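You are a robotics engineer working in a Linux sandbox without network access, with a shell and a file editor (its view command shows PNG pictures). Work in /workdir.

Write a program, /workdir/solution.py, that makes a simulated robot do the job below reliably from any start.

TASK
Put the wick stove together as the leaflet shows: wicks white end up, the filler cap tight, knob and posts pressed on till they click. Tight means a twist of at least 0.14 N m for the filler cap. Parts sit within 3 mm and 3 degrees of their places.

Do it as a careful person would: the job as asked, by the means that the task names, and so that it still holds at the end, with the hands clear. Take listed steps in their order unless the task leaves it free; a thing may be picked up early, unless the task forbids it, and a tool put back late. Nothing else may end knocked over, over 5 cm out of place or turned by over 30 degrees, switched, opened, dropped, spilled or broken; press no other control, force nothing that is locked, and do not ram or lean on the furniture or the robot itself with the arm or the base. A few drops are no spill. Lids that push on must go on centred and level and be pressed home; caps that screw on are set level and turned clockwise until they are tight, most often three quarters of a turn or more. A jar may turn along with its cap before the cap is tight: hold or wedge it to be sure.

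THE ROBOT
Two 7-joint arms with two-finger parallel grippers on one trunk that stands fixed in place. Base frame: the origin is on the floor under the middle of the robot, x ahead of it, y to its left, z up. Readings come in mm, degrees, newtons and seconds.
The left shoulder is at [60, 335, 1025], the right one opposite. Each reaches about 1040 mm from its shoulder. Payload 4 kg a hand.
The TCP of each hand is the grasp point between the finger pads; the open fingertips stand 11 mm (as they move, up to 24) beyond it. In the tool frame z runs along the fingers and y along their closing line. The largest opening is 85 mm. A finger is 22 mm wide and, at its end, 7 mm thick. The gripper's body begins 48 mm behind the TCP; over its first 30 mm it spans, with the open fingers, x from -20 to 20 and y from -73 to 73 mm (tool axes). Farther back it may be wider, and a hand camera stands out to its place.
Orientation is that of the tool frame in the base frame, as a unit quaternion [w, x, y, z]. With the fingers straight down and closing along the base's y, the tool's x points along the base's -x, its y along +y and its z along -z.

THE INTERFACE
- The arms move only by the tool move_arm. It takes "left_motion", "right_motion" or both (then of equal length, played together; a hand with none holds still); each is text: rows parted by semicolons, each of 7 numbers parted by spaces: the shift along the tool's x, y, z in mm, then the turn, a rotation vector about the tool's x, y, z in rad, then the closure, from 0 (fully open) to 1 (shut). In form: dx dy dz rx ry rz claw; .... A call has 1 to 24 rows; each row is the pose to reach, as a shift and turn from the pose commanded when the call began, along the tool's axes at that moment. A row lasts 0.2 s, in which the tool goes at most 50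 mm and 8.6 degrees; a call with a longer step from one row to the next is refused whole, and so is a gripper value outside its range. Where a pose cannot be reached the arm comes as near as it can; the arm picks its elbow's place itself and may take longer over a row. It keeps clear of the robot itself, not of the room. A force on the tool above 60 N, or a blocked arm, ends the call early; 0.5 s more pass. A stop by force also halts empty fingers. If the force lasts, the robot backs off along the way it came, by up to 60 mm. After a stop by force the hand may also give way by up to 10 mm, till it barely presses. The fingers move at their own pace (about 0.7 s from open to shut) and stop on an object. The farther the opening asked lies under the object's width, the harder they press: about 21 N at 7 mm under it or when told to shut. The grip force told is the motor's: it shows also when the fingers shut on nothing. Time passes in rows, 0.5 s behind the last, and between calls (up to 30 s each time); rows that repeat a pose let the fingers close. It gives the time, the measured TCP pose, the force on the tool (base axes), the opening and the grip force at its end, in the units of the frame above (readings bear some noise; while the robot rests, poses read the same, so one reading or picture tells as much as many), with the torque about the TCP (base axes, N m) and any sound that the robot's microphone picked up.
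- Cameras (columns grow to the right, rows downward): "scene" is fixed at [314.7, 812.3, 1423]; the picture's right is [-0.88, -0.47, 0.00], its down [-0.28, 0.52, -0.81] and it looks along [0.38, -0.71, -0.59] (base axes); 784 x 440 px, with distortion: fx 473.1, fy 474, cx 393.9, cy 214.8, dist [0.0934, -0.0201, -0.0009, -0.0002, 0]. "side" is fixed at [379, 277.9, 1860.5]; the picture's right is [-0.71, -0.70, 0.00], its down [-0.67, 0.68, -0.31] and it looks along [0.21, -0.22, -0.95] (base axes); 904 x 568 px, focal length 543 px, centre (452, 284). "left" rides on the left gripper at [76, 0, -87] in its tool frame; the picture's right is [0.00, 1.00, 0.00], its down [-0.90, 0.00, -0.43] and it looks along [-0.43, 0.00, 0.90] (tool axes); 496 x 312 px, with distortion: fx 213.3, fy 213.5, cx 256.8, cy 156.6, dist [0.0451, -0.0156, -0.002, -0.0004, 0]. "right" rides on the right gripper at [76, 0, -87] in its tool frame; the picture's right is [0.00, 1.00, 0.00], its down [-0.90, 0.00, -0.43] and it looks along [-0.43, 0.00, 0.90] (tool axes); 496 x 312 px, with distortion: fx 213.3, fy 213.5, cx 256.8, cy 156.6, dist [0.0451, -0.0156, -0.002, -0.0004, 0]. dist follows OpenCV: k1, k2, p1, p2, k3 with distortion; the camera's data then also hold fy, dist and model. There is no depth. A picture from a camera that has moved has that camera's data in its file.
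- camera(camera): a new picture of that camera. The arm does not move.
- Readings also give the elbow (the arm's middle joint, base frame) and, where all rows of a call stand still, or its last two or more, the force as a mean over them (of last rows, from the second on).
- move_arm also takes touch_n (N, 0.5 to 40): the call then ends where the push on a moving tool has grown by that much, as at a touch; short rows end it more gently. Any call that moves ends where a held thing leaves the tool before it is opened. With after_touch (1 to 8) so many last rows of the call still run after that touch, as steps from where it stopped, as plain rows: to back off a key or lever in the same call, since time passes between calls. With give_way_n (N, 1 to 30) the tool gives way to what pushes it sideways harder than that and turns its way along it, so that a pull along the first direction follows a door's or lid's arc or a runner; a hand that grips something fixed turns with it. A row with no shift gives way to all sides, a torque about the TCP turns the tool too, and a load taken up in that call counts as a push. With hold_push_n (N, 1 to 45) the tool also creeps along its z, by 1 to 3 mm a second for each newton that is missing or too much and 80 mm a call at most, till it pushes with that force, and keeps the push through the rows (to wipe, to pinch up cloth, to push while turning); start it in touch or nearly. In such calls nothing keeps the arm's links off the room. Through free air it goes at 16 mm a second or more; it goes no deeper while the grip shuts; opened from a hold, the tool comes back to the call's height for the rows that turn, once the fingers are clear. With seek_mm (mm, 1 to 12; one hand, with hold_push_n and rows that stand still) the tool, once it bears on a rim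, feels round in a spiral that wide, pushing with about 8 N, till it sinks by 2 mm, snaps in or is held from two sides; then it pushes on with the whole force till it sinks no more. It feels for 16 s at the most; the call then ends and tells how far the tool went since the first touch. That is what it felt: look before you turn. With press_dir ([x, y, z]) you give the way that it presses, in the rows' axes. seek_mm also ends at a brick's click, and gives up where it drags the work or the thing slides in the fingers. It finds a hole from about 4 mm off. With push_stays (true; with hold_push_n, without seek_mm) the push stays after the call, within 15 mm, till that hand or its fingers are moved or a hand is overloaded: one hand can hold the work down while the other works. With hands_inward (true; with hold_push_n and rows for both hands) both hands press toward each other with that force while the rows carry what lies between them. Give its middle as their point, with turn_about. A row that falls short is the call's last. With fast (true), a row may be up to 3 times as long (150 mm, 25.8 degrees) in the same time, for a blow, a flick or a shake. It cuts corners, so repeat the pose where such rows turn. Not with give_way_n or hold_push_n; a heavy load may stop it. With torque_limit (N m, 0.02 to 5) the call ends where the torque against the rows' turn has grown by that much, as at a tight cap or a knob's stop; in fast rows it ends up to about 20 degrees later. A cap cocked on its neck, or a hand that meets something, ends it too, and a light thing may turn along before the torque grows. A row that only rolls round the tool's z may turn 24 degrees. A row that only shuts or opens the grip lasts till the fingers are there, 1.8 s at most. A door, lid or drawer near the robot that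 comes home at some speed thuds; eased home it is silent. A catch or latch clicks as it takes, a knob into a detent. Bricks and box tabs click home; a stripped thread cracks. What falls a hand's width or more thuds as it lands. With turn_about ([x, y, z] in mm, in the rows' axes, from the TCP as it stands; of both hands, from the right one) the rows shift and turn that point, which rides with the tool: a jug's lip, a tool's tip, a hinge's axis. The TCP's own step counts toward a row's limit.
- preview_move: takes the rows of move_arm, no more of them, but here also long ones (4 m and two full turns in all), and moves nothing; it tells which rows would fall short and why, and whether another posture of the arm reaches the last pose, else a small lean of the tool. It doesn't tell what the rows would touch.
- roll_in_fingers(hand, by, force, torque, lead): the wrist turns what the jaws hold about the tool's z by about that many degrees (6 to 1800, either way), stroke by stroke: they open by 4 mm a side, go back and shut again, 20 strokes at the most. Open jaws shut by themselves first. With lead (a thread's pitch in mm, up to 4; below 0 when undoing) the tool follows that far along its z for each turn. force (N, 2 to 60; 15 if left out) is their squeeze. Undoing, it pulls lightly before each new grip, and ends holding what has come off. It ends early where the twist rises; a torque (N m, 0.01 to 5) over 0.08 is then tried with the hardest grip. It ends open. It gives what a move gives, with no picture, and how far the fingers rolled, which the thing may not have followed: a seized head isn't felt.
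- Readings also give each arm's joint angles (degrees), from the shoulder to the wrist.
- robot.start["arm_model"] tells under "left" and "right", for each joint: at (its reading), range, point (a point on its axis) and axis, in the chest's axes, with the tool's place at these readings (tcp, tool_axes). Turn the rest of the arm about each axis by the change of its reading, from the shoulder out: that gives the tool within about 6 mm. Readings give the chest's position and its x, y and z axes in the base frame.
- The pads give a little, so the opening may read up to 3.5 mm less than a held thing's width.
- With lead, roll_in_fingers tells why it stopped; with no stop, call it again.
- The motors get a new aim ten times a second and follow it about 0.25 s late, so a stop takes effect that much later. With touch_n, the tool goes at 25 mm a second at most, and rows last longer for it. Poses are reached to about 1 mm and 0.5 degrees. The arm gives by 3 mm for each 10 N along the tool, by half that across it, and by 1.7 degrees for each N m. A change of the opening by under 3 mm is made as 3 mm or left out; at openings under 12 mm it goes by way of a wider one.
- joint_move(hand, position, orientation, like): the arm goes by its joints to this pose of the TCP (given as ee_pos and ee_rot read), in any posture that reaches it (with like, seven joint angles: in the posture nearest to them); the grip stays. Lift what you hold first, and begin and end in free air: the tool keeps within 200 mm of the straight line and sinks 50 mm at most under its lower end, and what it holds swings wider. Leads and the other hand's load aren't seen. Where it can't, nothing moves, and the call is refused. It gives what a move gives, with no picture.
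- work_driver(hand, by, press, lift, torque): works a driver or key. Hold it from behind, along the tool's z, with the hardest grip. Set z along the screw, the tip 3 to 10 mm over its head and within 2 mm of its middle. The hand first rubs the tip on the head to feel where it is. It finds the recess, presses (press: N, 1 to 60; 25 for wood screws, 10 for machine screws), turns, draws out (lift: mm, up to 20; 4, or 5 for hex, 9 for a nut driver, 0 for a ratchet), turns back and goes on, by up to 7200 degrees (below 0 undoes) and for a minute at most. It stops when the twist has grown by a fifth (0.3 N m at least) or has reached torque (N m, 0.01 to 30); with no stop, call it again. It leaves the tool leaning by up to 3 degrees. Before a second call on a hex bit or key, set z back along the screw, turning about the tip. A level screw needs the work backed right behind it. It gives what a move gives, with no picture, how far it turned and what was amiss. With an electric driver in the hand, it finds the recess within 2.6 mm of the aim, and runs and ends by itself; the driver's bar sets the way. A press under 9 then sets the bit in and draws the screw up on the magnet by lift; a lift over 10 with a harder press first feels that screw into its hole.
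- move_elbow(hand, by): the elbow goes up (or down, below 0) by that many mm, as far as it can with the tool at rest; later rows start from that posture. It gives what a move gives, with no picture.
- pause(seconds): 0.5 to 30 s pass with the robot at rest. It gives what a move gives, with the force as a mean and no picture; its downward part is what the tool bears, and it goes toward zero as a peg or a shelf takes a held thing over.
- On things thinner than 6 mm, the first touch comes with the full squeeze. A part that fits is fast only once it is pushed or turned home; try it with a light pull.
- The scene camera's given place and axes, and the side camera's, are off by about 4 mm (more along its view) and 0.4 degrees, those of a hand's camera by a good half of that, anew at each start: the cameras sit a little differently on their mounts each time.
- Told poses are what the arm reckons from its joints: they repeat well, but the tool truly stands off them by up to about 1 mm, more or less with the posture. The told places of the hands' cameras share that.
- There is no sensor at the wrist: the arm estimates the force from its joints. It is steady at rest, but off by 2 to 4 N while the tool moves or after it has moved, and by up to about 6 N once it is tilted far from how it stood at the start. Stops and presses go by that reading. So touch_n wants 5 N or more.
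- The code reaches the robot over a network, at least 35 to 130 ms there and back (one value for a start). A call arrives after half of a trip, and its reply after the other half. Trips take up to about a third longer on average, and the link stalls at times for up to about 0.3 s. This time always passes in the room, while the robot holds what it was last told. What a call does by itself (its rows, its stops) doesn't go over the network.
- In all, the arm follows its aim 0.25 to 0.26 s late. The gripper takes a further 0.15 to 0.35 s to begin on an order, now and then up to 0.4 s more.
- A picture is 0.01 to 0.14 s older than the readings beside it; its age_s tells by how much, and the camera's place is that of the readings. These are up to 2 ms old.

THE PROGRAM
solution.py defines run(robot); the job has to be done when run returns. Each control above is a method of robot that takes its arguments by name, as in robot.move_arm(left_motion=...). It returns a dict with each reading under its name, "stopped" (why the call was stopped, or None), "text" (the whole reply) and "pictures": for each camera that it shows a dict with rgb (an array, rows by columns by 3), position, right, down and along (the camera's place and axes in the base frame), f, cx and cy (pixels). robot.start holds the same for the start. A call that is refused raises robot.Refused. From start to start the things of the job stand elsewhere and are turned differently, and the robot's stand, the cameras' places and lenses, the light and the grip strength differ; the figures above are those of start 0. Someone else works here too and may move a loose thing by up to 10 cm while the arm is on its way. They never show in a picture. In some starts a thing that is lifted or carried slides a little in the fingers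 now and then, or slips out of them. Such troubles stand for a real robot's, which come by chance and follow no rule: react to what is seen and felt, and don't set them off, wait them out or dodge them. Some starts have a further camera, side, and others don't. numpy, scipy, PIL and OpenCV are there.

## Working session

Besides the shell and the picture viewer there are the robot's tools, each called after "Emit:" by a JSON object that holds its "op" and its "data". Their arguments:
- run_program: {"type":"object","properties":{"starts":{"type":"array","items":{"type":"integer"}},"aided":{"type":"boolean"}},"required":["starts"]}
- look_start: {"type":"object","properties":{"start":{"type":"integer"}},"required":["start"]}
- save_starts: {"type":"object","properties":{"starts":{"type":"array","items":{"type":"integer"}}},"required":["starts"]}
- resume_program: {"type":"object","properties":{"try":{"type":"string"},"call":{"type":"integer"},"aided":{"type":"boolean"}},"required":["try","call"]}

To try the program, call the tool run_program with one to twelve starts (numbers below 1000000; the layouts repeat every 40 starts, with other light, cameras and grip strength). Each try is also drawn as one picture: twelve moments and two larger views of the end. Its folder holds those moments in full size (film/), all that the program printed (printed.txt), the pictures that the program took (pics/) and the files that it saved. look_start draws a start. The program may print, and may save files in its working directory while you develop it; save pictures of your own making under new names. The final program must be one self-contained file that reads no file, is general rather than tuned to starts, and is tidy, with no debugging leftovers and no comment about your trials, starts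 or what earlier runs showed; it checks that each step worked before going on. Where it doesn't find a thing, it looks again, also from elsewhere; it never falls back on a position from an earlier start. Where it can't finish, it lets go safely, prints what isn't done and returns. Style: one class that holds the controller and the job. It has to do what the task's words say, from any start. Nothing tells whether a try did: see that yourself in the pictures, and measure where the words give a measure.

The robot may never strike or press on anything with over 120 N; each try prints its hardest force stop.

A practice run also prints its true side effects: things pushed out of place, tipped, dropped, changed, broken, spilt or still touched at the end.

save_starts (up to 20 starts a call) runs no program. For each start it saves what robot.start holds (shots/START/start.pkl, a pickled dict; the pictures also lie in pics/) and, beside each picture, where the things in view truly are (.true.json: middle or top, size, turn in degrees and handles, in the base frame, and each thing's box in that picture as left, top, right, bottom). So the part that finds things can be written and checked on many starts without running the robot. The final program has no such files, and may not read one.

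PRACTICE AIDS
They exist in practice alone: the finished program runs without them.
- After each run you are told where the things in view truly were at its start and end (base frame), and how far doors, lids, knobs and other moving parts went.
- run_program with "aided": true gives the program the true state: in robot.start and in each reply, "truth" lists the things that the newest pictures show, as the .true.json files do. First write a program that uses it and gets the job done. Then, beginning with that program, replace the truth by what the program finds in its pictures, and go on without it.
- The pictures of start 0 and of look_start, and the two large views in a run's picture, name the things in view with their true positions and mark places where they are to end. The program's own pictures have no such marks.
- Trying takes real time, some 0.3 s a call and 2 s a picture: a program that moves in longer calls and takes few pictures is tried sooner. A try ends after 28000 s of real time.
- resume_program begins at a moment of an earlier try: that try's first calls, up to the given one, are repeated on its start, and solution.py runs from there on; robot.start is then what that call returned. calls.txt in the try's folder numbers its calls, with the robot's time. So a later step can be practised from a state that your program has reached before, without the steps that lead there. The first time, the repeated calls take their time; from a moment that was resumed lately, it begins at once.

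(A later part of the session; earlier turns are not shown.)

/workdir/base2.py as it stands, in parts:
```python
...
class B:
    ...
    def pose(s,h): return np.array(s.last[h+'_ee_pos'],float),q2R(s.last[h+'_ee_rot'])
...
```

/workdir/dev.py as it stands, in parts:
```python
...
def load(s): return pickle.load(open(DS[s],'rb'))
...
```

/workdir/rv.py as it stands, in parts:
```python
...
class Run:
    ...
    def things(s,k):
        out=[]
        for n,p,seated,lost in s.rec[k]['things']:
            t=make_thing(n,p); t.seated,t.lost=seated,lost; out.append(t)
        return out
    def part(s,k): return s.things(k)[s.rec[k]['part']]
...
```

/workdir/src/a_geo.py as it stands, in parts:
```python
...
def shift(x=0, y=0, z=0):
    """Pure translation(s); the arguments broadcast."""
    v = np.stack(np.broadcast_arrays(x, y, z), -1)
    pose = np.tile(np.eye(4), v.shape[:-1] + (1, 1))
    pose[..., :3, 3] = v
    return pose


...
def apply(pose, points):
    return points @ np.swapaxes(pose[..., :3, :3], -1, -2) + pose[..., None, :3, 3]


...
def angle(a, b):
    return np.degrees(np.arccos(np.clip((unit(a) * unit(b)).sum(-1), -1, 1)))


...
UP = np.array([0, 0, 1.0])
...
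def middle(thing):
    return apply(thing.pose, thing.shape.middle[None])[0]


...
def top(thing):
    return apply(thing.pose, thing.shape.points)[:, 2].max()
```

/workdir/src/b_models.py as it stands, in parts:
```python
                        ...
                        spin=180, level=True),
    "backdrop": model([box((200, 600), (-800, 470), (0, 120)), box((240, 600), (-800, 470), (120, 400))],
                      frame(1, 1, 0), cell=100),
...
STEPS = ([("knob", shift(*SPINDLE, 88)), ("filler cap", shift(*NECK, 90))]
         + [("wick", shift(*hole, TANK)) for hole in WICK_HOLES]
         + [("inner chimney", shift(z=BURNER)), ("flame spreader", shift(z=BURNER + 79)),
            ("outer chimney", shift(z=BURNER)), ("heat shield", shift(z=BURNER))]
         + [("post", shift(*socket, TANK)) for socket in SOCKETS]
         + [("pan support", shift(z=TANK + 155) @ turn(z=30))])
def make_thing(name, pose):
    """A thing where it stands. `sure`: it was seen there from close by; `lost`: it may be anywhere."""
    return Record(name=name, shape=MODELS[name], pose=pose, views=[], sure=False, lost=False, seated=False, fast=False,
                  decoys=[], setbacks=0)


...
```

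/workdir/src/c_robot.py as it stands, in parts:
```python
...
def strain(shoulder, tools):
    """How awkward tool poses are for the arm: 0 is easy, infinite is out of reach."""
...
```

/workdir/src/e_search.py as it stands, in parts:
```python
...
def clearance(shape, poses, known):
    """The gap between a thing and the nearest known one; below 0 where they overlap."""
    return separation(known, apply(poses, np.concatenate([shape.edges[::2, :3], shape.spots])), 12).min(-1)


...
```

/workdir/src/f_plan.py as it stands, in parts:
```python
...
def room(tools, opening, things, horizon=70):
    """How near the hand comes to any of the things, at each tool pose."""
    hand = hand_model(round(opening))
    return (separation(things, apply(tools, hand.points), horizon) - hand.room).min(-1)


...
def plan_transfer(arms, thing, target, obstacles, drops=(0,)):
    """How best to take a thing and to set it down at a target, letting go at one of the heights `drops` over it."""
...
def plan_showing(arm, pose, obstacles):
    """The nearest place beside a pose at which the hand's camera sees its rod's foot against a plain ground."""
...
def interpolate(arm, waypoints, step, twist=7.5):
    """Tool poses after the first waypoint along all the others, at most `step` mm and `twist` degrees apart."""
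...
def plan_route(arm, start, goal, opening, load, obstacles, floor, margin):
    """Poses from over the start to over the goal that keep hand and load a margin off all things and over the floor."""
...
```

```bash
cd /workdir && cat h_dev.py rv.py ed.py z2.py z7.py z8.py lib.py
```

```text
# ================================================================== development wrapper
import pickle, time, traceback
np.set_printoptions(precision=1, suppress=True, linewidth=250)
_N = {'stove wick': 'wick', 'wick knob': 'knob', 'support post': 'post'}
def _truth(r):
    t = r.get('truth') or []
    return t['things'] if isinstance(t, dict) else t
class _Proxy:
    def __init__(s, robot, dev): s._r, s._d, s.start, s.Refused, s.n = robot, dev, robot.start, robot.Refused, 0
    def __getattr__(s, name):
        def f(**k):
            s.n += 1
            try: r = getattr(s._r, name)(**k)
            except s.Refused as e: s._d.note('REFUSED', name, e); raise
            if name == 'camera': s._d.truth = _truth(r); s._d.npic += 1; return r
            h = k.get('hand') or ('left' if 'left_motion' in k else 'right')
            extra = [l[:170].replace('the force on the tool changed by as much as was asked', 'TOUCH').split('; the commanded')[0] for l in r['text'].split('\n') if not l.startswith(('t:', 'left_', 'right_', 'chest', 'left joints', 'right joints'))]
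            s._d.calls.write(f"{s.n} t{r['t']} {name[:5]} {h[0]} n{k.get(h+'_motion','').count(';')+1} {({a:b for a,b in k.items() if 'motion' not in a and a not in ('hand','position','orientation','like')} or '')} p{r[h+'_ee_pos']} F{r[h+'_contact_force']} w{r[h+'_grip_width']} f{r[h+'_finger_force']} J{np.round(r[h+'_joint angles']).astype(int).tolist()} {extra or ''}\n")
            odd = [e for e in extra if 'TOUCH' not in e and not e.startswith(('fingers rolled', 'strokes'))]
            if odd: s._d.note('   !', odd)
            return r
        return f
class Dev(StoveAssembly):
    def __init__(s, robot):
        s.log, s.calls, s.truth, s.npic, s.rec, s.stack = open('log.txt', 'w', 1), open('moves.txt', 'w', 1), [], 0, [], []
        super().__init__(_Proxy(robot, s))
    def note(s, *a):
        print(f"{s.robot.n}/{s.npic}", *a, file=s.log); print('#', *a, file=s.calls)
    def err(s, t):
        c = [u for u in s.truth if _N.get(u['name'], u['name']) == t.name]
        if not c: return ''
        P = apply(t.pose, t.shape.points); m = (P.min(0) + P.max(0)) / 2; u = min(c, key=lambda u: norm(m - u['centre']))
        return f"err{m-u['centre']} T{angle(t.pose[:3,2],UP):.0f}/{u['tilt']}"
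    def state(s): return [(t.name, t.pose, t.seated, t.lost) for t in s.things]
    def shoot(s, arm):
        sh = super().shoot(arm); L = arm.load
        s.rec.append(dict(k=s.npic, why=tuple(s.stack), hand=arm.name, tool=sh.tool, opening=sh.opening, things=s.state(), truth=s.truth, load=L and (L.part.name, L.hold, L.grip), part=[t is getattr(s, 'cur', None) for t in s.things + [getattr(s, 'cur', None)]].index(True)))
        return sh
def _wrap(name, after):
    def f(s, *a, **k):
        s.stack.append(name); t0 = time.process_time()
        if name in ('bring', 'locate'): s.cur = a[0]
        try: r = getattr(StoveAssembly, name)(s, *a, **k)
        except Trouble as e:
            if not getattr(e, 'told', 0): s.note('TROUBLE', '>'.join(s.stack), e, _last); e.told = 1
            raise
        finally: s.stack.pop()
        m = after and after(s, r, *a)
        if m: s.note(' ' * len(s.stack) + name, m + (f' cpu{time.process_time()-t0:.0f}' if time.process_time() - t0 > 6 else ''))
        return r
    setattr(Dev, name, f)
_last = {'ev': 0}
def _spy(name):
    g = globals()[name]
    def f(*a, **k):
        r = g(*a, **k)
        if name == 'search': _last['s'] = round(float(r[1]), 2)
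        elif np.ndim(r) == 0: _last['ev'] = round(float(r), 2)
        return r
    globals()[name] = f
_spy('search'); _spy('presence')
def _m(M, at): return f"{apply(M,at[None])[0]-at}r{rotation_vector(M)}"
_wrap('take_stock', lambda s, r: f"S{s.stove.pose[:3,3]} yaw{rotation_vector(s.stove.pose)[2]:.1f} " )
_wrap('locate', lambda s, r, p: f"{p.name} {middle(p)-s.stove.pose[:3,3]} T{angle(p.pose[:3,2],UP):.0f} {_last} {s.err(p)}")
_wrap('plan', lambda s, p, t, *a: 'lay_aside' not in s.stack and (f"{t.name} none" if not p else f"{t.name} {p.arm.name} c{p.cost:.1f} w{p.grip.width}/{p.opening} pitch{angle(p.grasp[:3,2],-UP):.0f} at{p.grasp[:3,3]} drop{p.drop}"))
_wrap('pick', lambda s, r, p, pl: f"ev{_last['ev']} moved{(p.pose-pl.pose)[:3,3]} w{s.width(pl.arm)} f{s.reading[pl.arm.name+'_finger_force']} {s.err(p)}")
def _sight(s, arm):
    h = arm.load.hold; s.stack.append('sight'); M = StoveAssembly.sight(s, arm); s.stack.pop(); p = arm.load.part
    s.note(f"   sight hold{_m(arm.load.hold@inv(h),h[:3,3])} {s.err(p)}"); return M
Dev.sight = _sight
_wrap('register', lambda s, M, v: s.stack[-1] == 'insert' and f"{_m(M,s.cur.pose[:3,3])} {s.err(s.cur)}")
def _go(s, arm, goal, step=35, touch=None):
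    r = StoveAssembly.go(s, arm, goal, step, touch)
    if step == 1.3 and s.stack[-1] == 'insert': s.note(f"   tap {r} z{s.cur.pose[2,3]-s.stove.pose[2,3]:.1f} F{s.reading[arm.name+'_contact_force']}")
    return r
Dev.go = _go
_wrap('insert', None)
_wrap('press', lambda s, r, arm: f"{r} F{s.reading[arm.name+'_contact_force']}")
_wrap('confirm', lambda s, r, p, arm: f"ev{_last['ev']} misfit{min(misfit(p.shape,p.pose,s.stove.pose@st.seat) for st in s.open_steps(p.name)):.2f} {s.err(p)}")
def _tb(name):
    g = getattr(Dev, name)
    def f(s, *a, **k):
        try: return g(s, *a, **k)
        except (Trouble, s.robot.Refused): raise
        except Exception: s.note(traceback.format_exc()); raise
    setattr(Dev, name, f)
for _n in ('complete', 'take_stock', 'find_rods'): _tb(_n)
_wrap('find_in_holes', lambda s, r, *a: f"{r} {_last}")
for _n in ('survey', 'bring', 'secure', 'look_closely', 'travel', 'park', 'release', 'empty_hands', 'update_others'): _wrap(_n, None)
for _n in ('tighten', 'press_from_above', 'lay_aside'): _wrap(_n, lambda s, r, *a: 'done')
def run(robot):
    s = Dev(robot); t0 = time.time()
    try: s.run()
    except Exception: s.note(traceback.format_exc()); print(traceback.format_exc()[-600:])
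    s.note(f"END t{s.reading['t']} real{time.time()-t0:.0f} cpu{time.process_time():.0f} mem{__import__('resource').getrusage(0).ru_maxrss>>10}")
    pickle.dump(dict(rec=s.rec, mount={a.name: a.mount for a in s.arms}, white={a.name: a.white for a in s.arms}, things=s.state()), open('rec.pkl', 'wb'))
from dev import *
import json,os
from PIL import Image
class Run:
    def __init__(s,tag):
        s.dir=sorted(glob.glob(f'runs/{tag}')+glob.glob(f'runs/{tag}_*'))[0]; s.d=pickle.load(open(s.dir+'/rec.pkl','rb'))
        s.files=[f for f in sorted(glob.glob(s.dir+'/pics/*.png'),key=lambda f:int(os.path.basename(f).split('_')[0])) if not os.path.basename(f).startswith('000_')]
        s.rec={r['k']:r for r in s.d['rec']}; s.cache={}
    def pic(s,k):
        f=s.files[k-1]; p=json.load(open(f[:-4]+'.json')); p['rgb']=np.array(Image.open(f).convert('RGB')); return p
    def view(s,k):
        if k not in s.cache:
            r=s.rec[k]; v=make_view(s.pic(k),r['tool']@s.d['mount'][r['hand']],r['tool'],r['opening']); v.white=s.d['white'][r['hand']]; s.cache[k]=v
        return s.cache[k]
    def things(s,k):
        out=[]
        for n,p,seated,lost in s.rec[k]['things']:
            t=make_thing(n,p); t.seated,t.lost=seated,lost; out.append(t)
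        return out
    def part(s,k): return s.things(k)[s.rec[k]['part']]
    def true(s,k,t):
        c=[u for u in s.rec[k]['truth'] if NAME.get(u['name'],u['name'])==t.name]
        return min(c,key=lambda u:norm(middle(t)-u['centre'])) if c else None
    def crop(s,k,w=90,size=260,over=True,X=None):
        t=s.part(k); return label(show(s.view(k),[(t.shape,t.pose)]*over,middle(t) if X is None else X,w,size),f"{k} {s.rec[k]['why'][-1]}")
def sheet(ims,n=6,f='v/a.png'):
    ims=list(ims); ims+=[ims[0]*0]*(-len(ims)%n); cv2.imwrite(f,np.vstack([np.hstack(ims[i:i+n]) for i in range(0,len(ims),n)]))
"""helpers to edit the sources"""
import re
def sub(f,a,b,n=1):
    p='/workdir/'+(f if '.' in f else [x for x in __import__('glob').glob('src/*.py',root_dir='/workdir') if x.startswith('src/'+f)][0]); s=open(p).read()
    assert s.count(a)>=1,('missing',a[:60]); assert n==0 or s.count(a)==n,('count',s.count(a),a[:60])
    open(p,'w').write(s.replace(a,b))
def redef(f,name,new):
    """replace a function or method (with what follows up to the next def at the same or lower indent)"""
    p='/workdir/'+[x for x in __import__('glob').glob('src/*.py',root_dir='/workdir') if x.startswith('src/'+f)][0]; s=open(p).read()
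    m=re.search(r'^( *)(@[\w()=]+\n *)?def '+name+r'\(',s,re.M); ind=len(m.group(1)); lines=s[m.start():].split('\n'); k=2 if m.group(2) else 1
    while k<len(lines) and (not lines[k].strip() or len(lines[k])-len(lines[k].lstrip())>ind): k+=1
    while not lines[k-1].strip(): k-=1
    old='\n'.join(lines[:k]); rest=s[m.start()+len(old):]
    if not new: rest=rest.lstrip('\n')
    open(p,'w').write(s[:m.start()]+new.strip('\n')+rest)
from rv import *
import sys
R=Run(sys.argv[1]); ks=[int(a) for a in sys.argv[2:]]
sheet([label(show(R.view(k),[]),str(k)) for k in ks],3)
from rv import *
import tracemalloc,resource,time
print('base',rss())
R=Run('020_start9'); V=[R.view(k) for k in range(1,9)]; T=R.things(11); S=T[0].pose[:3,3]
for v in V: v.trust=np.where(shows_table(v,T[1]),1,0.4)
print('views',rss())
tracemalloc.start()
def m(n,f):
    tracemalloc.reset_peak(); a=tracemalloc.get_traced_memory()[0]; t0=time.time(); r=f(); b,p=tracemalloc.get_traced_memory(); print(n,'kept',(b-a)>>20,'peak',(p-a)>>20,'rss',rss(),f'{time.time()-t0:.0f}s'); return r
lo,hi=S+[-255,-650,-12],S+[205,475,0]
m('stove',lambda:search(MODELS['stove'],V,S-[40,40,24],S+[40,40,24],[]))
for n in ('post rack','pan support','heat shield','knob'): m(n,lambda:search(MODELS[n],V,lo,hi,T[:2]))
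for v in V: v.before=v,770
m('post',lambda:search(MODELS['post'],V,lo,hi+[0,0,20],T[:2]))
m('post',lambda:search(MODELS['post'],V,S-[130,130,12],S+[130,130,115],T[:2]))
arms=[Record(name=n,side=s,shoulder=np.array([60,335*s,1025.]),parked=False) for n,s in(('left',1),('right',-1))]
for t in T[4:]:
    m('plan '+t.name,lambda:plan_transfer(arms,t,T[0].pose@dict(STEPS)[t.name],[u for u in T if u is not t],t.shape.drops))
m('look',lambda:plan_look(arms,apply(T[5].pose,T[5].shape.spots),250,T))
print(resource.getrusage(0).ru_maxrss>>10)
from rv import *
import re,sys
rows=[]
for d in sorted(glob.glob(sys.argv[2])):
    if not os.path.exists(d+'/rec.pkl'): continue
    D=pickle.load(open(d+'/rec.pkl','rb')); rec={r['k']:r for r in D['rec']}; L=open(d+'/log.txt').read().split('\n')
    for i,l in enumerate(L):
        m=re.match(r'\d+/(\d+) +sight hold\[(.*?)\]r\[(.*?)\]',l)
        if not m: continue
        r=rec[int(m[1])]; name,hold,g=r['load']
        if name!=sys.argv[1]: continue
        eye=apply(inv(hold),D['mount'][r['hand']][:3,3][None])[0]; a=angle(eye,UP)
        taps=[]
        for x in L[i+2:]:
            t=re.search(r'tap (\w+) z([\d.]+)',x)
            if not t: break
            taps.append(float(t[2]))
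        rows.append((round(a),d[5:],int(m[1]),np.array(m[2].split(),float),np.array(m[3].split(),float)[1],taps))
for r in sorted(rows,key=lambda r:r[0]):
    if sys.argv[1]=='post' or len(r[5])!=1: print(*r)
print(len(rows),np.unique([r[0] for r in rows],return_counts=True))
import glob
exec(compile(''.join(open(f).read() for f in sorted(glob.glob('/workdir/src/[a-g]_*.py'))),'src','exec'))
```

```bash
cd /workdir && grep -n -A60 "plan post" runs/021_start2/log.txt | head -120 | cut -c1-230
```

```text
103:448/102  plan post left c1.2 w12/28 pitch30 at[ -1.3  -4.9 146.8] drop0
104-455/103  pick ev0.29 moved[ 0.1  0.3 -0.4] w12.0 f39.7 err[-0.1  0.7  0.9] T1/0
105-457/103 TROUBLE bring>insert>travel the arm didn't get there {'ev': 0.29, 's': 0.26}
106-458/103 TROUBLE empty_hands>travel the arm didn't get there {'ev': 0.29, 's': 0.26}
107-459/103    ! ['heard: thud']
108-460/103    ! ['heard: thud']
109-466/105   find_in_holes False {'ev': 0.01, 's': 0.26}
110-490/115 TROUBLE bring>locate it isn't where it seemed to be {'ev': 0.01, 's': 0.13}
111:490/115  plan post left c1.4 w12/28 pitch30 at[ -1.3  -4.9 146.8] drop0
112-498/116  pick ev0.27 moved[ 0.1 -0.1  0.1] w12.0 f39.5 err[669.1  -5.6 819.4] T0/90
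113-502/117    sight hold[-1.2  0.7  1.5]r[-0.2 -0.8  0.1] err[791.1 406.  910.5] T1/90
114-505/118   register [-1.  -0.1  0.1]r[ 0.  -0.   0.2] err[775.  421.1 903.8] T0/90
115-507/118    tap True z77.4 F[-1.3, -1.6, -1.6]
116-510/118    tap True z72.7 F[-1.3, -1.0, 0.3]
117-513/118    tap True z76.9 F[-2.2, -1.9, -0.2]
118-516/118    tap True z77.1 F[-1.8, -0.8, -0.4]
119-519/118    tap True z77.3 F[-1.5, -1.5, 0.1]
120-522/118    tap True z78.9 F[-0.9, -0.8, -1.4]
121-525/118    tap True z76.3 F[-1.9, -1.4, 0.3]
122-529/119    sight hold[0.2 0.7 0.2]r[-0.2  0.1  0.1] err[790.4 406.8 907.8] T1/90
123-532/120   register [-0.6 -0.   0.1]r[ 0.  -0.   0.2] err[774.1 420.9 903.5] T0/90
124-534/120    tap True z77.1 F[-1.2, -0.5, -1.9]
125-537/120    tap True z77.7 F[-0.6, 0.0, -2.3]
126-540/120    tap True z76.4 F[-0.2, 0.0, -1.8]
127-543/120    tap True z76.6 F[-1.0, -0.7, -1.9]
128-546/120    tap True z77.5 F[-1.1, -0.8, -0.8]
129-549/120    tap True z78.7 F[-0.3, 0.1, -1.0]
130-552/120    tap True z75.7 F[-1.8, -1.0, -1.3]
131-555/120 TROUBLE bring>insert it doesn't go onto its seat {'ev': 0.27, 's': 0.13}
132-560/120    ! ['heard: thud']
133-561/120    ! ['heard: thud, thud']
134-571/122   find_in_holes False {'ev': 0.02, 's': 0.13}
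135-598/132  locate post [ -68.8 -375.5   38.9] T90 {'ev': 0.02, 's': 0.2} err[660.4 -32.  776.2] T90/90 cpu56
136:598/132  plan post right c6.8 w12/28 pitch30 at[ -2.2  -8.3 152.9] drop0
137-602/133 TROUBLE bring>pick it is no longer in its place {'ev': 0.12, 's': 0.2}
138:602/133  plan post left c1.9 w12/28 pitch30 at[ -1.3  -4.9 146.8] drop0
139-611/134  pick ev0.33 moved[-0.2 -0.4 -0.2] w12.0 f40.0 err[668.7 -46.  819.1] T0/90
140-613/134    ! ['left hand out of reach, approached as far as the arm can: row 6 (row 6: joint 4 at its end (1 is at the shoulder); short by 12.0 mm and 0.0 degrees)']
141-613/134 TROUBLE bring>insert>travel the arm didn't get there {'ev': 0.33, 's': 0.2}
142-626/136   find_in_holes True {'ev': 0.02, 's': 0.2}
143-626/136  locate post [ -60.8 -390.3   81.8] T0 {'ev': 0.02, 's': 0.2} err[668.4 -46.7 819. ] T0/90
144:626/136  plan post left c1.6 w12/28 pitch30 at[ -1.3  -4.9 146.8] drop0
145-634/137  pick ev0.34 moved[-0.2 -0.2 -0.5] w12.0 f39.7 err[668.6 -46.8 818.5] T0/90
146-636/137    ! ['left hand out of reach, approached as far as the arm can: row 6 (row 6: joint 4 at its end (1 is at the shoulder); short by 24.0 mm and 0.0 degrees)']
147-636/137 TROUBLE bring>insert>travel the arm didn't get there {'ev': 0.34, 's': 0.2}
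148-649/139   find_in_holes False {'ev': 0.02, 's': 0.2}
149-675/149  locate post [ -68.1 -360.4   39. ] T90 {'ev': 0.02, 's': 0.25} err[661.2 -16.8 776.2] T90/90 cpu95
150:675/149  plan post right c7.2 w12/28 pitch30 at[ -2.3  -4.  156.9] drop0
151-679/150 TROUBLE bring>pick it is no longer in its place {'ev': 0.11, 's': 0.25}
152-684/152   find_in_holes False {'ev': 0.03, 's': 0.25}
153-708/162  locate post [ -68.4 -373.5   39.1] T90 {'ev': 0.03, 's': 0.22} err[660.8 -29.9 776.3] T90/90 cpu96
154:708/162  plan post left c8.4 w12/28 pitch60 at[  6.   22.5 113.4] drop0
155-718/163 TROUBLE bring>pick the fingers missed it {'ev': 0.21, 's': 0.22}
156-726/165   find_in_holes False {'ev': 0.02, 's': 0.22}
157-749/175  locate post [ -68.4 -376.7   41. ] T90 {'ev': 0.02, 's': 0.2} err[660.8 -33.2 778.2] T90/90 cpu93
158:749/175  plan post left c8.2 w12/28 pitch60 at[ -0.  -23.3 113.4] drop0
159-757/176  pick ev0.24 moved[-1.6  1.3 -1.6] w9.2 f39.9 err[658.9 -32.  773.6] T92/90
160-758/176    ! ['stopped in row 3 (left hand): the held thing left the tool']
161-758/176 TROUBLE bring>insert>travel it slipped out of the fingers {'ev': 0.24, 's': 0.2}
162-761/176 END t1862.0 real1809 cpu537 mem435
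```

```bash
cd /workdir && python z8.py post 'runs/02[01]_*' | cut -c1-150; python z8.py post 'runs/01[89]_*' | cut -c1-150
```

```text
2 020_start15 110 [-4.2 -0.2 -2.2] -1.9 [77.6, 77.3, 77.5, 77.6, 77.5, 62.8]
2 020_start4 113 [-5.   0.  -2.7] -2.2 [78.1, 63.7]
3 020_start11 105 [-0.6 -0.5 -0.3] -0.3 [63.1]
3 020_start11 113 [-6.5 -0.1 -3.8] -2.9 [80.1, 76.6, 76.2, 75.3]
3 020_start12 116 [-1.  -0.1 -0.6] -0.7 [63.6]
3 020_start12 124 [-1.2 -0.6 -0.6] -0.7 [62.3]
3 020_start15 102 [ 1.6 -0.6  0.7] 0.7 [63.7]
3 020_start27 102 [-1.7 -0.1 -1. ] -0.9 [63.4]
3 020_start27 112 [-1.5  0.7 -0.9] -0.7 [62.7]
3 020_start6 102 [-0.7 -0.3 -0.4] -0.6 [63.9]
3 020_start6 110 [-2.7 -0.  -1.3] -1.3 [77.3, 62.9]
3 020_start9 113 [-0.5  0.1 -0.3] -0.2 [62.9]
4 020_start12 120 [-2.5 -0.2 -1.4] -1.3 [62.8]
10 020_start38 185 [ 0.  -0.7  0.3] -0.0 [63.2]
10 020_start38 189 [0.  0.  0.3] -0.1 [63.2]
10 020_start5 123 [2.4 0.3 0.6] 1.0 [62.4]
10 020_start9 109 [ 0.9 -0.2  0.5] 0.3 [63.4]
10 021_start38 120 [ 0.6 -1.3  0.2] 0.2 [63.3]
11 020_start11 109 [-0.3  0.5  0.1] -0.2 [62.0]
11 020_start15 106 [ 0.4 -1.7  0. ] 0.2 [63.4]
11 020_start27 106 [-1.   1.1 -0.2] -0.4 [62.4]
11 020_start38 181 [ 3.  -0.   0.1] 1.5 [64.5]
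11 020_start4 121 [-0.7  0.3 -0.2] -0.3 [63.6]
11 020_start5 113 [-0.1 -0.8 -0.1] -0.0 [62.9]
11 020_start5 119 [ 0.9 -0.5  0.4] 0.3 [62.7]
11 020_start6 106 [-1.1  0.  -0.2] -0.4 [63.9]
11 020_start9 105 [ 1.1 -0.2 -0. ] 0.6 [63.8]
11 021_start14 113 [ 1.5 -0.3 -0.6] 1.0 [65.9, 77.2, 77.5, 77.6, 77.6, 77.4, 77.4]
11 021_start17 102 [ 0.5 -0.3  0.2] 0.2 [63.0]
11 021_start18 127 [ 1.5 -0.2 -0.9] 1.0 [65.9, 77.6, 77.7, 77.8, 77.8, 77.8, 77.6]
11 021_start38 116 [ 0.4 -0.5  0.2] 0.2 [63.7]
12 021_start14 115 [3.9 0.2 1.1] 1.8 [54.7]
12 021_start18 129 [ 0.8  0.7 -0.5] 0.5 [78.4, 78.4, 78.4, 78.4, 78.5, 78.4, 78.7]
17 021_start11 134 [-0.6  1.9 -0.1] -0.0 [61.6]
18 020_start4 117 [-2.1  0.4 -0.3] -0.8 [63.5]
18 021_start11 117 [-0.6  0.  -1.8] 0.2 [65.2, 76.9, 76.9, 77.1, 77.1, 77.1, 77.1]
18 021_start11 119 [ 2.4 -0.7  0.3] 1.0 [75.6, 75.2, 75.4, 75.4, 75.4, 74.9, 75.8]
18 021_start14 135 [-1.9 -0.1 -0.4] -0.6 [63.6]
18 021_start14 139 [-0.6  0.1 -0.7] -0.1 [63.3]
18 021_start17 106 [-0.3  0.1  0.2] -0.2 [62.4]
18 021_start17 110 [ 0.8 -0.  -0.1] 0.3 [62.6]
18 021_start18 159 [-0.9 -0.1 -1.4] -0.1 [66.6, 76.5, 76.5, 76.4, 76.6, 76.6, 76.4]
18 021_start18 161 [ 2.3 -0.1  1. ] 0.8 [72.7, 76.0, 76.1, 76.0, 76.0, 75.4, 76.6]
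18 021_start18 189 [-1.6 -0.2  0.2] -0.7 [62.9]
18 021_start3 106 [-2.5 -0.1 -0. ] -1.0 [62.3]
31 021_start2 119 [0.2 0.7 0.2] 0.1 [77.1, 77.7, 76.4, 76.6, 77.5, 78.7, 75.7]
31 021_start3 102 [ 0.4 -0.3 -0.5] 0.2 [62.9]
31 021_start3 110 [-1.7 -0.5  1.4] -0.9 [62.7]
31 021_start38 124 [-1.7 -0.5  0.3] -0.6 [63.9]
31 021_start7 244 [ 0.1 -0.1 -0.3] 0.1 [62.8]
32 021_start2 117 [-1.2  0.7  1.5] -0.8 [77.4, 72.7, 76.9, 77.1, 77.3, 78.9, 76.3]
33 021_start11 138 [-1.3 -0.3  1.1] -0.7 [62.1]
38 021_start7 240 [-2.7 -0.3  2. ] -1.3 [63.8]
39 021_start7 248 [-0.3  0.3  1.3] -0.5 [62.0]
44 021_start11 113 [ 1.  -0.7 -0.5] 0.7 [62.6]
46 021_start18 185 [ 0.3 -0.1 -1.9] 0.6 [62.5]
52 021_start14 131 [-1.3 -0.2  3.1] -1.5 [62.6]
65 021_start18 155 [-1.3  1.   1. ] -1.0 [61.6]
58 (array([ 2,  3,  4, 10, 11, 12, 17, 18, 31, 32, 33, 38, 39, 44, 46, 52, 65]), array([ 2, 10,  1,  5, 13,  2,  1, 11,  5,  1,  1,  1,  1,  1,  1,  1
2 019_start21 96 [-2.8 -0.  -1.3] -1.3 [77.8, 63.3]
3 019_start0 105 [-2.3  0.1 -2.2] -1.2 [77.5, 63.2]
3 019_start0 115 [-0.7  0.1 -0.4] -0.3 [63.2]
3 019_start19 114 [-1.2 -0.4 -0.9] -0.5 [62.5]
4 019_start13 105 [-1.6 -0.1 -0.9] -0.8 [64.2]
10 019_start10 96 [-0.3 -0.1 -0.2] -0.1 [64.5]
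10 019_start21 104 [-0.4  0.  -0.3] -0.1 [63.7]
11 019_start0 109 [-0.7 -0.5 -0.3] -0.3 [63.0]
11 019_start13 109 [-0.8  0.2  0.2] -0.4 [63.1]
11 019_start13 113 [-0.9  0.4 -0.1] -0.5 [64.5]
11 019_start19 118 [-0.7  1.8 -0.3] -0.2 [62.9]
11 019_start19 122 [-3.9  0.3 -0.9] -1.7 [62.7]
11 019_start5 112 [ 0.3 -0.3  0. ] 0.1 [63.4]
18 019_start10 100 [-0.5  0.5 -0.4] -0.1 [63.6]
18 019_start10 104 [ 1.6  0.2 -0.5] 0.7 [64.5]
18 019_start21 100 [-1.9  0.7  0.2] -0.9 [63.3]
16 (array([ 2,  3,  4, 10, 11, 18]), array([1, 3, 1, 2, 6, 3]))
```

```bash
cd /workdir && awk '/^44[6-9] |^45[0-9] |^46[0-3] /' runs/021_start2/moves.txt | cut -c1-330; grep -n "take_stock" runs/021_start2/log.txt; ls runs/021_start2 runs/021_start2/film
```

```text
447 t998.2 move_ r n4  p[488.2, 13.1, 1048.8] F[-0.7, -2.8, 0.0] w85.2 f0.0 J[38, 28, -8, 70, 11, 75, -46] 
449 t1002.7 move_ r n16  p[379.3, -480.1, 1081.0] F[-0.5, 1.0, -0.4] w85.2 f0.1 J[-12, 6, 15, 94, -2, 80, 27] 
450 t1003.9 joint r n1  p[380.1, -479.6, 1080.1] F[-1.0, 0.5, -0.9] w85.2 f0.0 J[-19, 6, 7, 94, -1, 80, 26] 
451 t1008.5 move_ l n20  p[512.3, -151.6, 929.5] F[-1.0, -1.6, -1.7] w28.1 f0.1 J[32, 46, -5, 66, -28, 60, -97] 
453 t1009.9 move_ l n2  p[510.3, -158.9, 920.5] F[-0.5, -1.0, -1.3] w28.1 f0.1 J[33, 47, -5, 66, -28, 60, -98] 
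454 t1012.5 move_ l n10 {'touch_n': 7} p[505.0, -175.1, 890.1] F[-1.6, -1.8, -0.2] w28.1 f0.1 J[34, 50, -5, 66, -28, 56, -97] 
455 t1013.9 move_ l n2  p[504.8, -175.3, 890.2] F[-1.8, -1.7, -0.2] w12.0 f39.7 J[34, 50, -5, 66, -28, 56, -97] 
456 t1017.4 move_ l n4  p[505.4, -175.4, 937.8] F[-1.8, -1.8, -1.8] w12.0 f40.0 J[35, 47, -4, 63, -28, 62, -100] 
457 t1021.8 move_ l n19  p[630.2, 201.4, 1029.3] F[2.9, 3.8, 27.3] w11.5 f39.7 J[-2, 44, 0, 51, -29, 93, -72] 
458 t1027.6 move_ l n17  p[498.4, -177.7, 915.8] F[-2.1, -0.6, -2.3] w11.5 f39.6 J[35, 48, -5, 64, -28, 60, -100] 
459 t1029.0 move_ l n2  p[498.5, -177.5, 916.0] F[-2.2, -0.9, -1.7] w20.8 f0.0 J[35, 48, -5, 64, -28, 60, -100] ['heard: thud']
460 t1030.8 move_ l n6  p[504.8, -156.6, 955.5] F[-1.2, -1.4, -1.6] w20.8 f0.0 J[33, 45, -4, 62, -27, 65, -100] ['heard: thud']
461 t1034.8 move_ l n12  p[500.4, -130.9, 957.9] F[-1.0, -0.2, -1.4] w85.2 f0.0 J[31, 41, -15, 68, -6, 59, -39] 
463 t1039.9 move_ l n20  p[379.5, 479.9, 1079.5] F[-1.1, 1.1, -1.7] w85.2 f0.1 J[-21, 6, 5, 94, 0, 80, 26] 
1:26/10 take_stock S[564.2 130.5 743.2] yaw-0.2  cpu67
runs/021_start2:
calls.txt
film
film.png
log.txt
moves.txt
pics
printed.txt
rec.pkl
solution.py

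runs/021_start2/film:
00_0s.png
01_44s.png
02_139s.png
03_196s.png
04_281s.png
05_413s.png
06_644s.png
07_888s.png
08_1101s.png
09_1290s.png
10_1629s.png
11_1862s.png
```

```bash
cd /workdir && grep -E "^ *45[6-8]\b" runs/021_start2/calls.txt | cut -c1-1500; cat > w1.py <<'E'
from rv import *
R=Run('021_start2'); T=R.things(103)
for t in T: print(t.name, middle(t), t.seated, t.lost, round(angle(t.pose[:3,2],UP)))
for u in R.rec[103]['truth']: print(u['name'],u['centre'],u['tilt'])
print(R.rec[103]['tool'])
E
python w1.py
```

```text
456 1017.4 s move_arm
457 1021.8 s move_arm
458 1027.6 s move_arm
stove [564.36 130.52 800.48] False False 0
bench [689.22 -34.48 543.23] False False 0
heat shield [564.78 128.64 901.97] True False 1
pan support [642.9  434.04 752.03] False False 0
outer chimney [564.22 132.06 893.4 ] True False 1
inner chimney [564.62 130.61 891.34] True False 1
flame spreader [564.66 129.62 940.63] True False 0
filler cap [516.89 213.96 834.6 ] True False 0
knob [515.93  47.66 839.23] True False 0
wick block [403.2  365.9  755.23] False False 0
wick [599.29 115.67 837.05] True False 0
wick [549.6   95.1  836.83] True False 0
wick [529.05 144.91 836.92] True False 0
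wick [579.21 165.82 836.82] True False 0
wick [578.82  95.05 836.94] True False 0
wick [528.99 115.92 837.  ] True False 0
wick [549.74 166.01 836.94] True False 0
wick [599.68 144.95 837.04] True False 0
post block [ 503.86 -218.42  760.83] False False 0
post [ 503.64 -258.42  825.32] False False 0
post [ 503.86 -218.42  825.33] False False 0
post [ 504.09 -178.42  825.33] False False 0
stove wick [599.0, 115.0, 836.0] 0
stove wick [550.0, 94.0, 836.0] 0
stove wick [529.0, 145.0, 836.0] 0
stove wick [579.0, 165.0, 836.0] 0
stove wick [579.0, 95.0, 836.0] 0
stove wick [529.0, 115.0, 836.0] 0
stove wick [549.0, 165.0, 836.0] 0
stove wick [599.0, 144.0, 836.0] 0
inner chimney [564.0, 129.0, 891.0] 0
outer chimney [564.0, 131.0, 894.0] 0
heat shield [564.0, 129.0, 901.0] 0
flame spreader [564.0, 129.0, 940.0] 0
pan support [643.0, 434.0, 752.0] 0
filler cap [516.0, 213.0, 834.0] 0
wick knob [516.0, 47.0, 839.0] 0
support post [504.0, -180.0, 824.0] 0
[[   0.23    0.96   -0.13  512.3 ]
 [   0.84   -0.26   -0.48 -151.6 ]
 [  -0.5    -0.     -0.87  929.5 ]
 [   0.      0.      0.      1.  ]]
```

View /workdir/runs/021_start2/film/08_1101s.png

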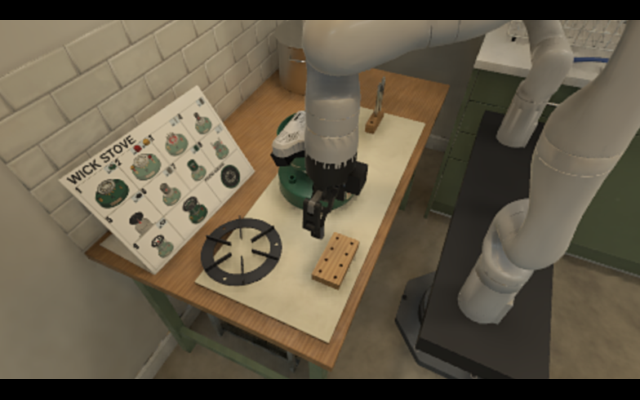

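```bash
cd /workdir && cat > w2.py <<'E'
from rv import *
R=Run('021_start2'); T=R.things(103); part=T[R.rec[103]['part']]
arms=[Record(name=n,side=s,shoulder=np.array([60,335*s,1025.]),parked=(n=='left'),mount=R.d['mount'][n]) for n,s in(('left',1),('right',-1))]
known=[t for t in T if t is not part]; bd=make_thing('backdrop',shift(*T[0].pose[:3,3]))
seat=T[0].pose@[s for n,s in STEPS if n=='post'][0]
p=plan_transfer(arms,part,seat,known+[bd],(0,)); print(p.arm.name,p.cost,p.grasp[:3,3]); arm=p.arm
arm.load=Record(part=part,grip=p.grip,hold=inv(p.grasp))
over=shift(z=27)@p.goal; showing=plan_showing(arm,over,known); print(over[:3,3],showing[:3,3])
start=p.pose@p.grasp; goal=showing@p.grasp
pts=apply(arm.load.hold,part.shape.points)
floor=max(top(t) for t in T if t.name=='pan support')
route=plan_route(arm,start,goal,12,pts,known,floor,16)
def rep(tools):
    for t in tools:
        print(t[:3,3],'foot',(t@arm.load.hold)[:3,3],'hand gap %.0f'%room(t,12,known),'load gap %.0f'%clearance(part.shape,t@arm.load.hold,known), 'strain %.1f'%strain(arm.shoulder,t), 'lean %.0f'%angle((t@arm.load.hold)[:3,2],UP))
rep(route); print(); rep(interpolate(arm,[route[0],*route[1:]],35))
E
python w2.py
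```

```text
left 1.2081208212115924 [ -1.32  -4.92 146.82]
[609.5  208.31 832.22] [624.5  193.31 832.22]
[ 505.43 -173.51  937.15] foot [ 504.09 -178.42  790.33] hand gap 16 load gap 12 strain 0.1 lean 0
[ 505.72 -149.48  953.16] foot [ 504.38 -154.38  806.34] hand gap 16 load gap 12 strain 0.1 lean 0
[ 506.01 -125.45  969.17] foot [ 504.66 -130.35  822.34] hand gap 16 load gap 12 strain 0.1 lean 0
[ 506.3  -101.41  985.18] foot [ 504.95 -106.32  838.35] hand gap 16 load gap 12 strain 0.1 lean 0
[ 506.58  -77.38 1001.18] foot [505.24 -82.29 854.36] hand gap 16 load gap 12 strain 0.1 lean 0
[ 506.87  -53.35 1017.19] foot [505.53 -58.25 870.37] hand gap 16 load gap 12 strain 0.1 lean 0
[ 507.16  -29.31 1033.2 ] foot [505.81 -34.22 886.37] hand gap 16 load gap 12 strain 0.1 lean 0
[ 507.45   -5.28 1049.21] foot [506.1  -10.19 902.38] hand gap 16 load gap 12 strain 0.1 lean 0
[ 507.73   18.75 1065.21] foot [506.39  13.84 918.39] hand gap 16 load gap 12 strain 0.1 lean 0
[ 508.02   42.79 1081.22] foot [506.68  37.87 934.4 ] hand gap 16 load gap 12 strain 0.1 lean 0
[ 508.31   66.82 1097.23] foot [506.96  61.91 950.4 ] hand gap 16 load gap 12 strain 0.1 lean 0
[ 508.59   90.85 1113.24] foot [507.25  85.94 966.41] hand gap 16 load gap 12 strain 0.1 lean 0
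[ 508.88  114.89 1114.34] foot [507.54 109.97 967.51] hand gap 16 load gap 12 strain 0.1 lean 0
[ 509.17  138.92 1115.44] foot [507.83 134.   968.61] hand gap 16 load gap 12 strain 0.1 lean 0
[ 509.46  162.95 1116.54] foot [508.11 158.04 969.72] hand gap 16 load gap 12 strain 0.1 lean 0
[ 532.36  170.28 1115.61] foot [531.02 165.37 968.79] hand gap 16 load gap 12 strain 0.1 lean 0
[ 555.73  177.27 1114.64] foot [554.39 172.35 967.82] hand gap 16 load gap 12 strain 0.1 lean 0
[ 579.1   184.25 1113.67] foot [577.76 179.34 966.85] hand gap 16 load gap 12 strain 0.3 lean 0
[ 602.47  191.24 1112.7 ] foot [601.13 186.32 965.88] hand gap 16 load gap 12 strain 0.7 lean 0
[ 625.85  198.22 1007.94] foot [624.5  193.31 861.12] hand gap 16 load gap 12 strain 0.1 lean 0

[ 505.78 -144.4   956.54] foot [ 504.44 -149.3   809.72] hand gap 16 load gap 12 strain 0.1 lean 0
[ 506.13 -115.28  975.94] foot [ 504.79 -120.19  829.11] hand gap 16 load gap 12 strain 0.1 lean 0
[506.48 -86.17 995.33] foot [505.13 -91.08 848.5 ] hand gap 16 load gap 12 strain 0.1 lean 0
[ 506.83  -57.06 1014.72] foot [505.48 -61.97 867.89] hand gap 16 load gap 12 strain 0.1 lean 0
[ 507.17  -27.94 1034.11] foot [505.83 -32.85 887.29] hand gap 16 load gap 12 strain 0.1 lean 0
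[ 507.52    1.17 1053.5 ] foot [506.18  -3.74 906.68] hand gap 16 load gap 12 strain 0.1 lean 0
[ 507.87   30.28 1072.89] foot [506.53  25.37 926.07] hand gap 16 load gap 12 strain 0.1 lean 0
[ 508.22   59.4  1092.28] foot [506.87  54.49 945.46] hand gap 16 load gap 12 strain 0.1 lean 0
[ 508.57   88.51 1111.68] foot [507.22  83.6  964.85] hand gap 16 load gap 11 strain 0.1 lean 0
[ 508.98  122.99 1114.71] foot [507.64 118.07 967.88] hand gap 16 load gap 12 strain 0.1 lean 0
[ 509.4   157.93 1116.31] foot [508.05 153.01 969.49] hand gap 16 load gap 12 strain 0.1 lean 0
[ 538.    171.97 1115.38] foot [536.65 167.05 968.56] hand gap 16 load gap 12 strain 0.1 lean 0
[ 571.49  181.98 1113.99] foot [570.14 177.06 967.17] hand gap 16 load gap 12 strain 0.2 lean 0
[ 603.04  191.41 1110.16] foot [601.7  186.49 963.33] hand gap 16 load gap 9 strain 0.6 lean 0
[ 610.64  193.68 1076.09] foot [609.3  188.76 929.26] hand gap 16 load gap 5 strain 0.3 lean 0
[ 618.24  195.95 1042.02] foot [616.9  191.03 895.19] hand gap 16 load gap 11 strain 0.2 lean 0
[ 625.85  198.22 1007.94] foot [624.5  193.31 861.12] hand gap 16 load gap 12 strain 0.1 lean 0
```

```bash
cd /workdir && grep -A45 -m1 "plan post" runs/021_start14/log.txt | cut -c1-200; python z8.py wick 'runs/02[01]_*' | cut -c1-150 | tail -22
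```

```text
469/111  plan post right c1.5 w12/28 pitch15 at[  1.3  -2.3 147.8] drop0
474/112  pick ev0.16 moved[-0.1 -0.1  0.2] w11.9 f27.9 err[-0.   0.1  0.7] T0/0
478/113    sight hold[ 1.5 -0.3 -0.6]r[0.1 1.  0. ] err[-0.3 -0.6  2.1] T1/1
481/114   register [0.1 0.4 0.3]r[ 0.1 -0.   0.1] err[-0.2 -0.8  2.7] T0/1
483/114    tap True z65.9 F[1.6, -2.9, 3.4]
486/114    tap True z77.2 F[0.6, -1.1, 4.1]
489/114    tap True z77.5 F[1.8, -1.7, 1.1]
492/114    tap True z77.6 F[-1.0, -0.6, 2.6]
495/114    tap True z77.6 F[1.8, -1.9, 1.8]
498/114    tap True z77.4 F[1.1, -1.2, 4.1]
501/114    tap True z77.4 F[-0.5, -1.1, 2.9]
505/115    sight hold[3.9 0.2 1.1]r[-0.1  1.8 -0. ] err[-0.7 -1.2 13.8] T2/4
508/116   register [0.  0.7 0.2]r[ 0.  -0.   0.2] err[-4.4 -8.4 14.3] T2/12
510/116    tap False z54.7 F[-0.2, -2.1, 1.4]
511/116  press False F[1.0, 1.2, 4.9]
514/117 TROUBLE bring>confirm it can't be seen on its seat {'ev': 0.06, 's': 0.25}
519/119   find_in_holes False {'ev': 0.03, 's': 0.25}
545/129  locate post [ 55.4 104.4  65.9] T41 {'ev': 0.03, 's': 0.3} err[ 2.1  2.2 -0.7] T41/41 cpu83
545/129  plan post left c3.2 w12/28 pitch60 at[  7.4 -12.9 118.6] drop0
550/130  pick ev0.36 moved[ 0.3 -1.  -0.8] w11.6 f27.9 err[ 2.1  2.  -1. ] T41/41
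554/131    sight hold[-1.3 -0.2  3.1]r[ 0.1 -1.5 -0.2] err[-0.7 -0.4 -0.8] T2/0
557/132   register [-0.7 -2.2  0.3]r[0.1 0.  0. ] err[-0.4 -0.5 -1.3] T0/1
559/132    tap True z62.6 F[1.1, 0.9, 3.0]
560/132    ! ['heard: snap']
560/132  press True F[-0.6, 3.4, 20.2]
564/133  confirm ev0.36 misfit0.17 err[ 0.5  0.4 -0.8] T0/0
564/133  plan post right c0.7 w12/28 pitch0 at[  0.    0.  148.2] drop0
571/134  pick ev0.26 moved[ 0.1  0.3 -0.2] w11.9 f27.4 err[-104.8 -427.8  -62.7] T0/0
574/135    sight hold[-1.9 -0.1 -0.4]r[ 0.  -0.6  0. ] err[-165.5  -77.1   26.8] T1/0
577/136   register [-0.  -0.5 -0. ]r[-0.  0.  0.] err[-135.1  -77.8   21.2] T0/0
579/136    tap True z63.6 F[0.4, -1.0, 2.3]
580/136    ! ['heard: snap']
580/136  press True F[-2.5, -3.9, 19.2]
584/137  confirm ev0.26 misfit0.42 err[-135.9  -77.6   -0.1] T1/0
584/137  plan post right c0.8 w12/28 pitch0 at[  0.    0.  148.2] drop0
591/138  pick ev0.29 moved[-0.3  0.7 -0.8] w11.9 f27.5 err[-104.9 -467.6  -63.3] T0/0
595/139    sight hold[-0.6  0.1 -0.7]r[-0.  -0.1 -0. ] err[ -19.9 -165.4   27.7] T0/0
598/140   register [ 0.3 -0.4  0.6]r[-0.1 -0.  -0.2] err[   0.4 -154.9   21.4] T0/0
600/140    tap True z63.3 F[0.2, -1.8, 2.4]
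601/140    ! ['heard: snap']
601/140  press True F[-5.2, -4.0, 18.5]
605/141  confirm ev0.29 misfit0.18 err[  -0.1 -155.7   -0.9] T0/0
611/143  locate pan support [ 32.7 302.    8.9] T0 {'ev': 0.29, 's': 0.54} err[-0.2 -0.5 -0.7] T0/0
611/143  plan pan support left c1.0 w3.6/19.6 pitch0 at[-19.5  33.8  30.6] drop0
616/144  pick ev0.32 moved[-0.3  0.2  0.3] w4.0 f25.0 err[-0.5 -0.3 -0.5] T0/0
620/145    sight hold[-0.2 -0.1 -0.3]r[-0.  -0.1 -0.2] err[-0.6  0.8  0.2] T0/0
136 (array([ 4,  5, 14, 15, 16, 20, 25, 26, 27, 36, 37, 48, 49, 60]), array([ 7,  3,  5, 57,  8,  1, 18, 22,  1,  3,  8,  1,  1,  1]))
```

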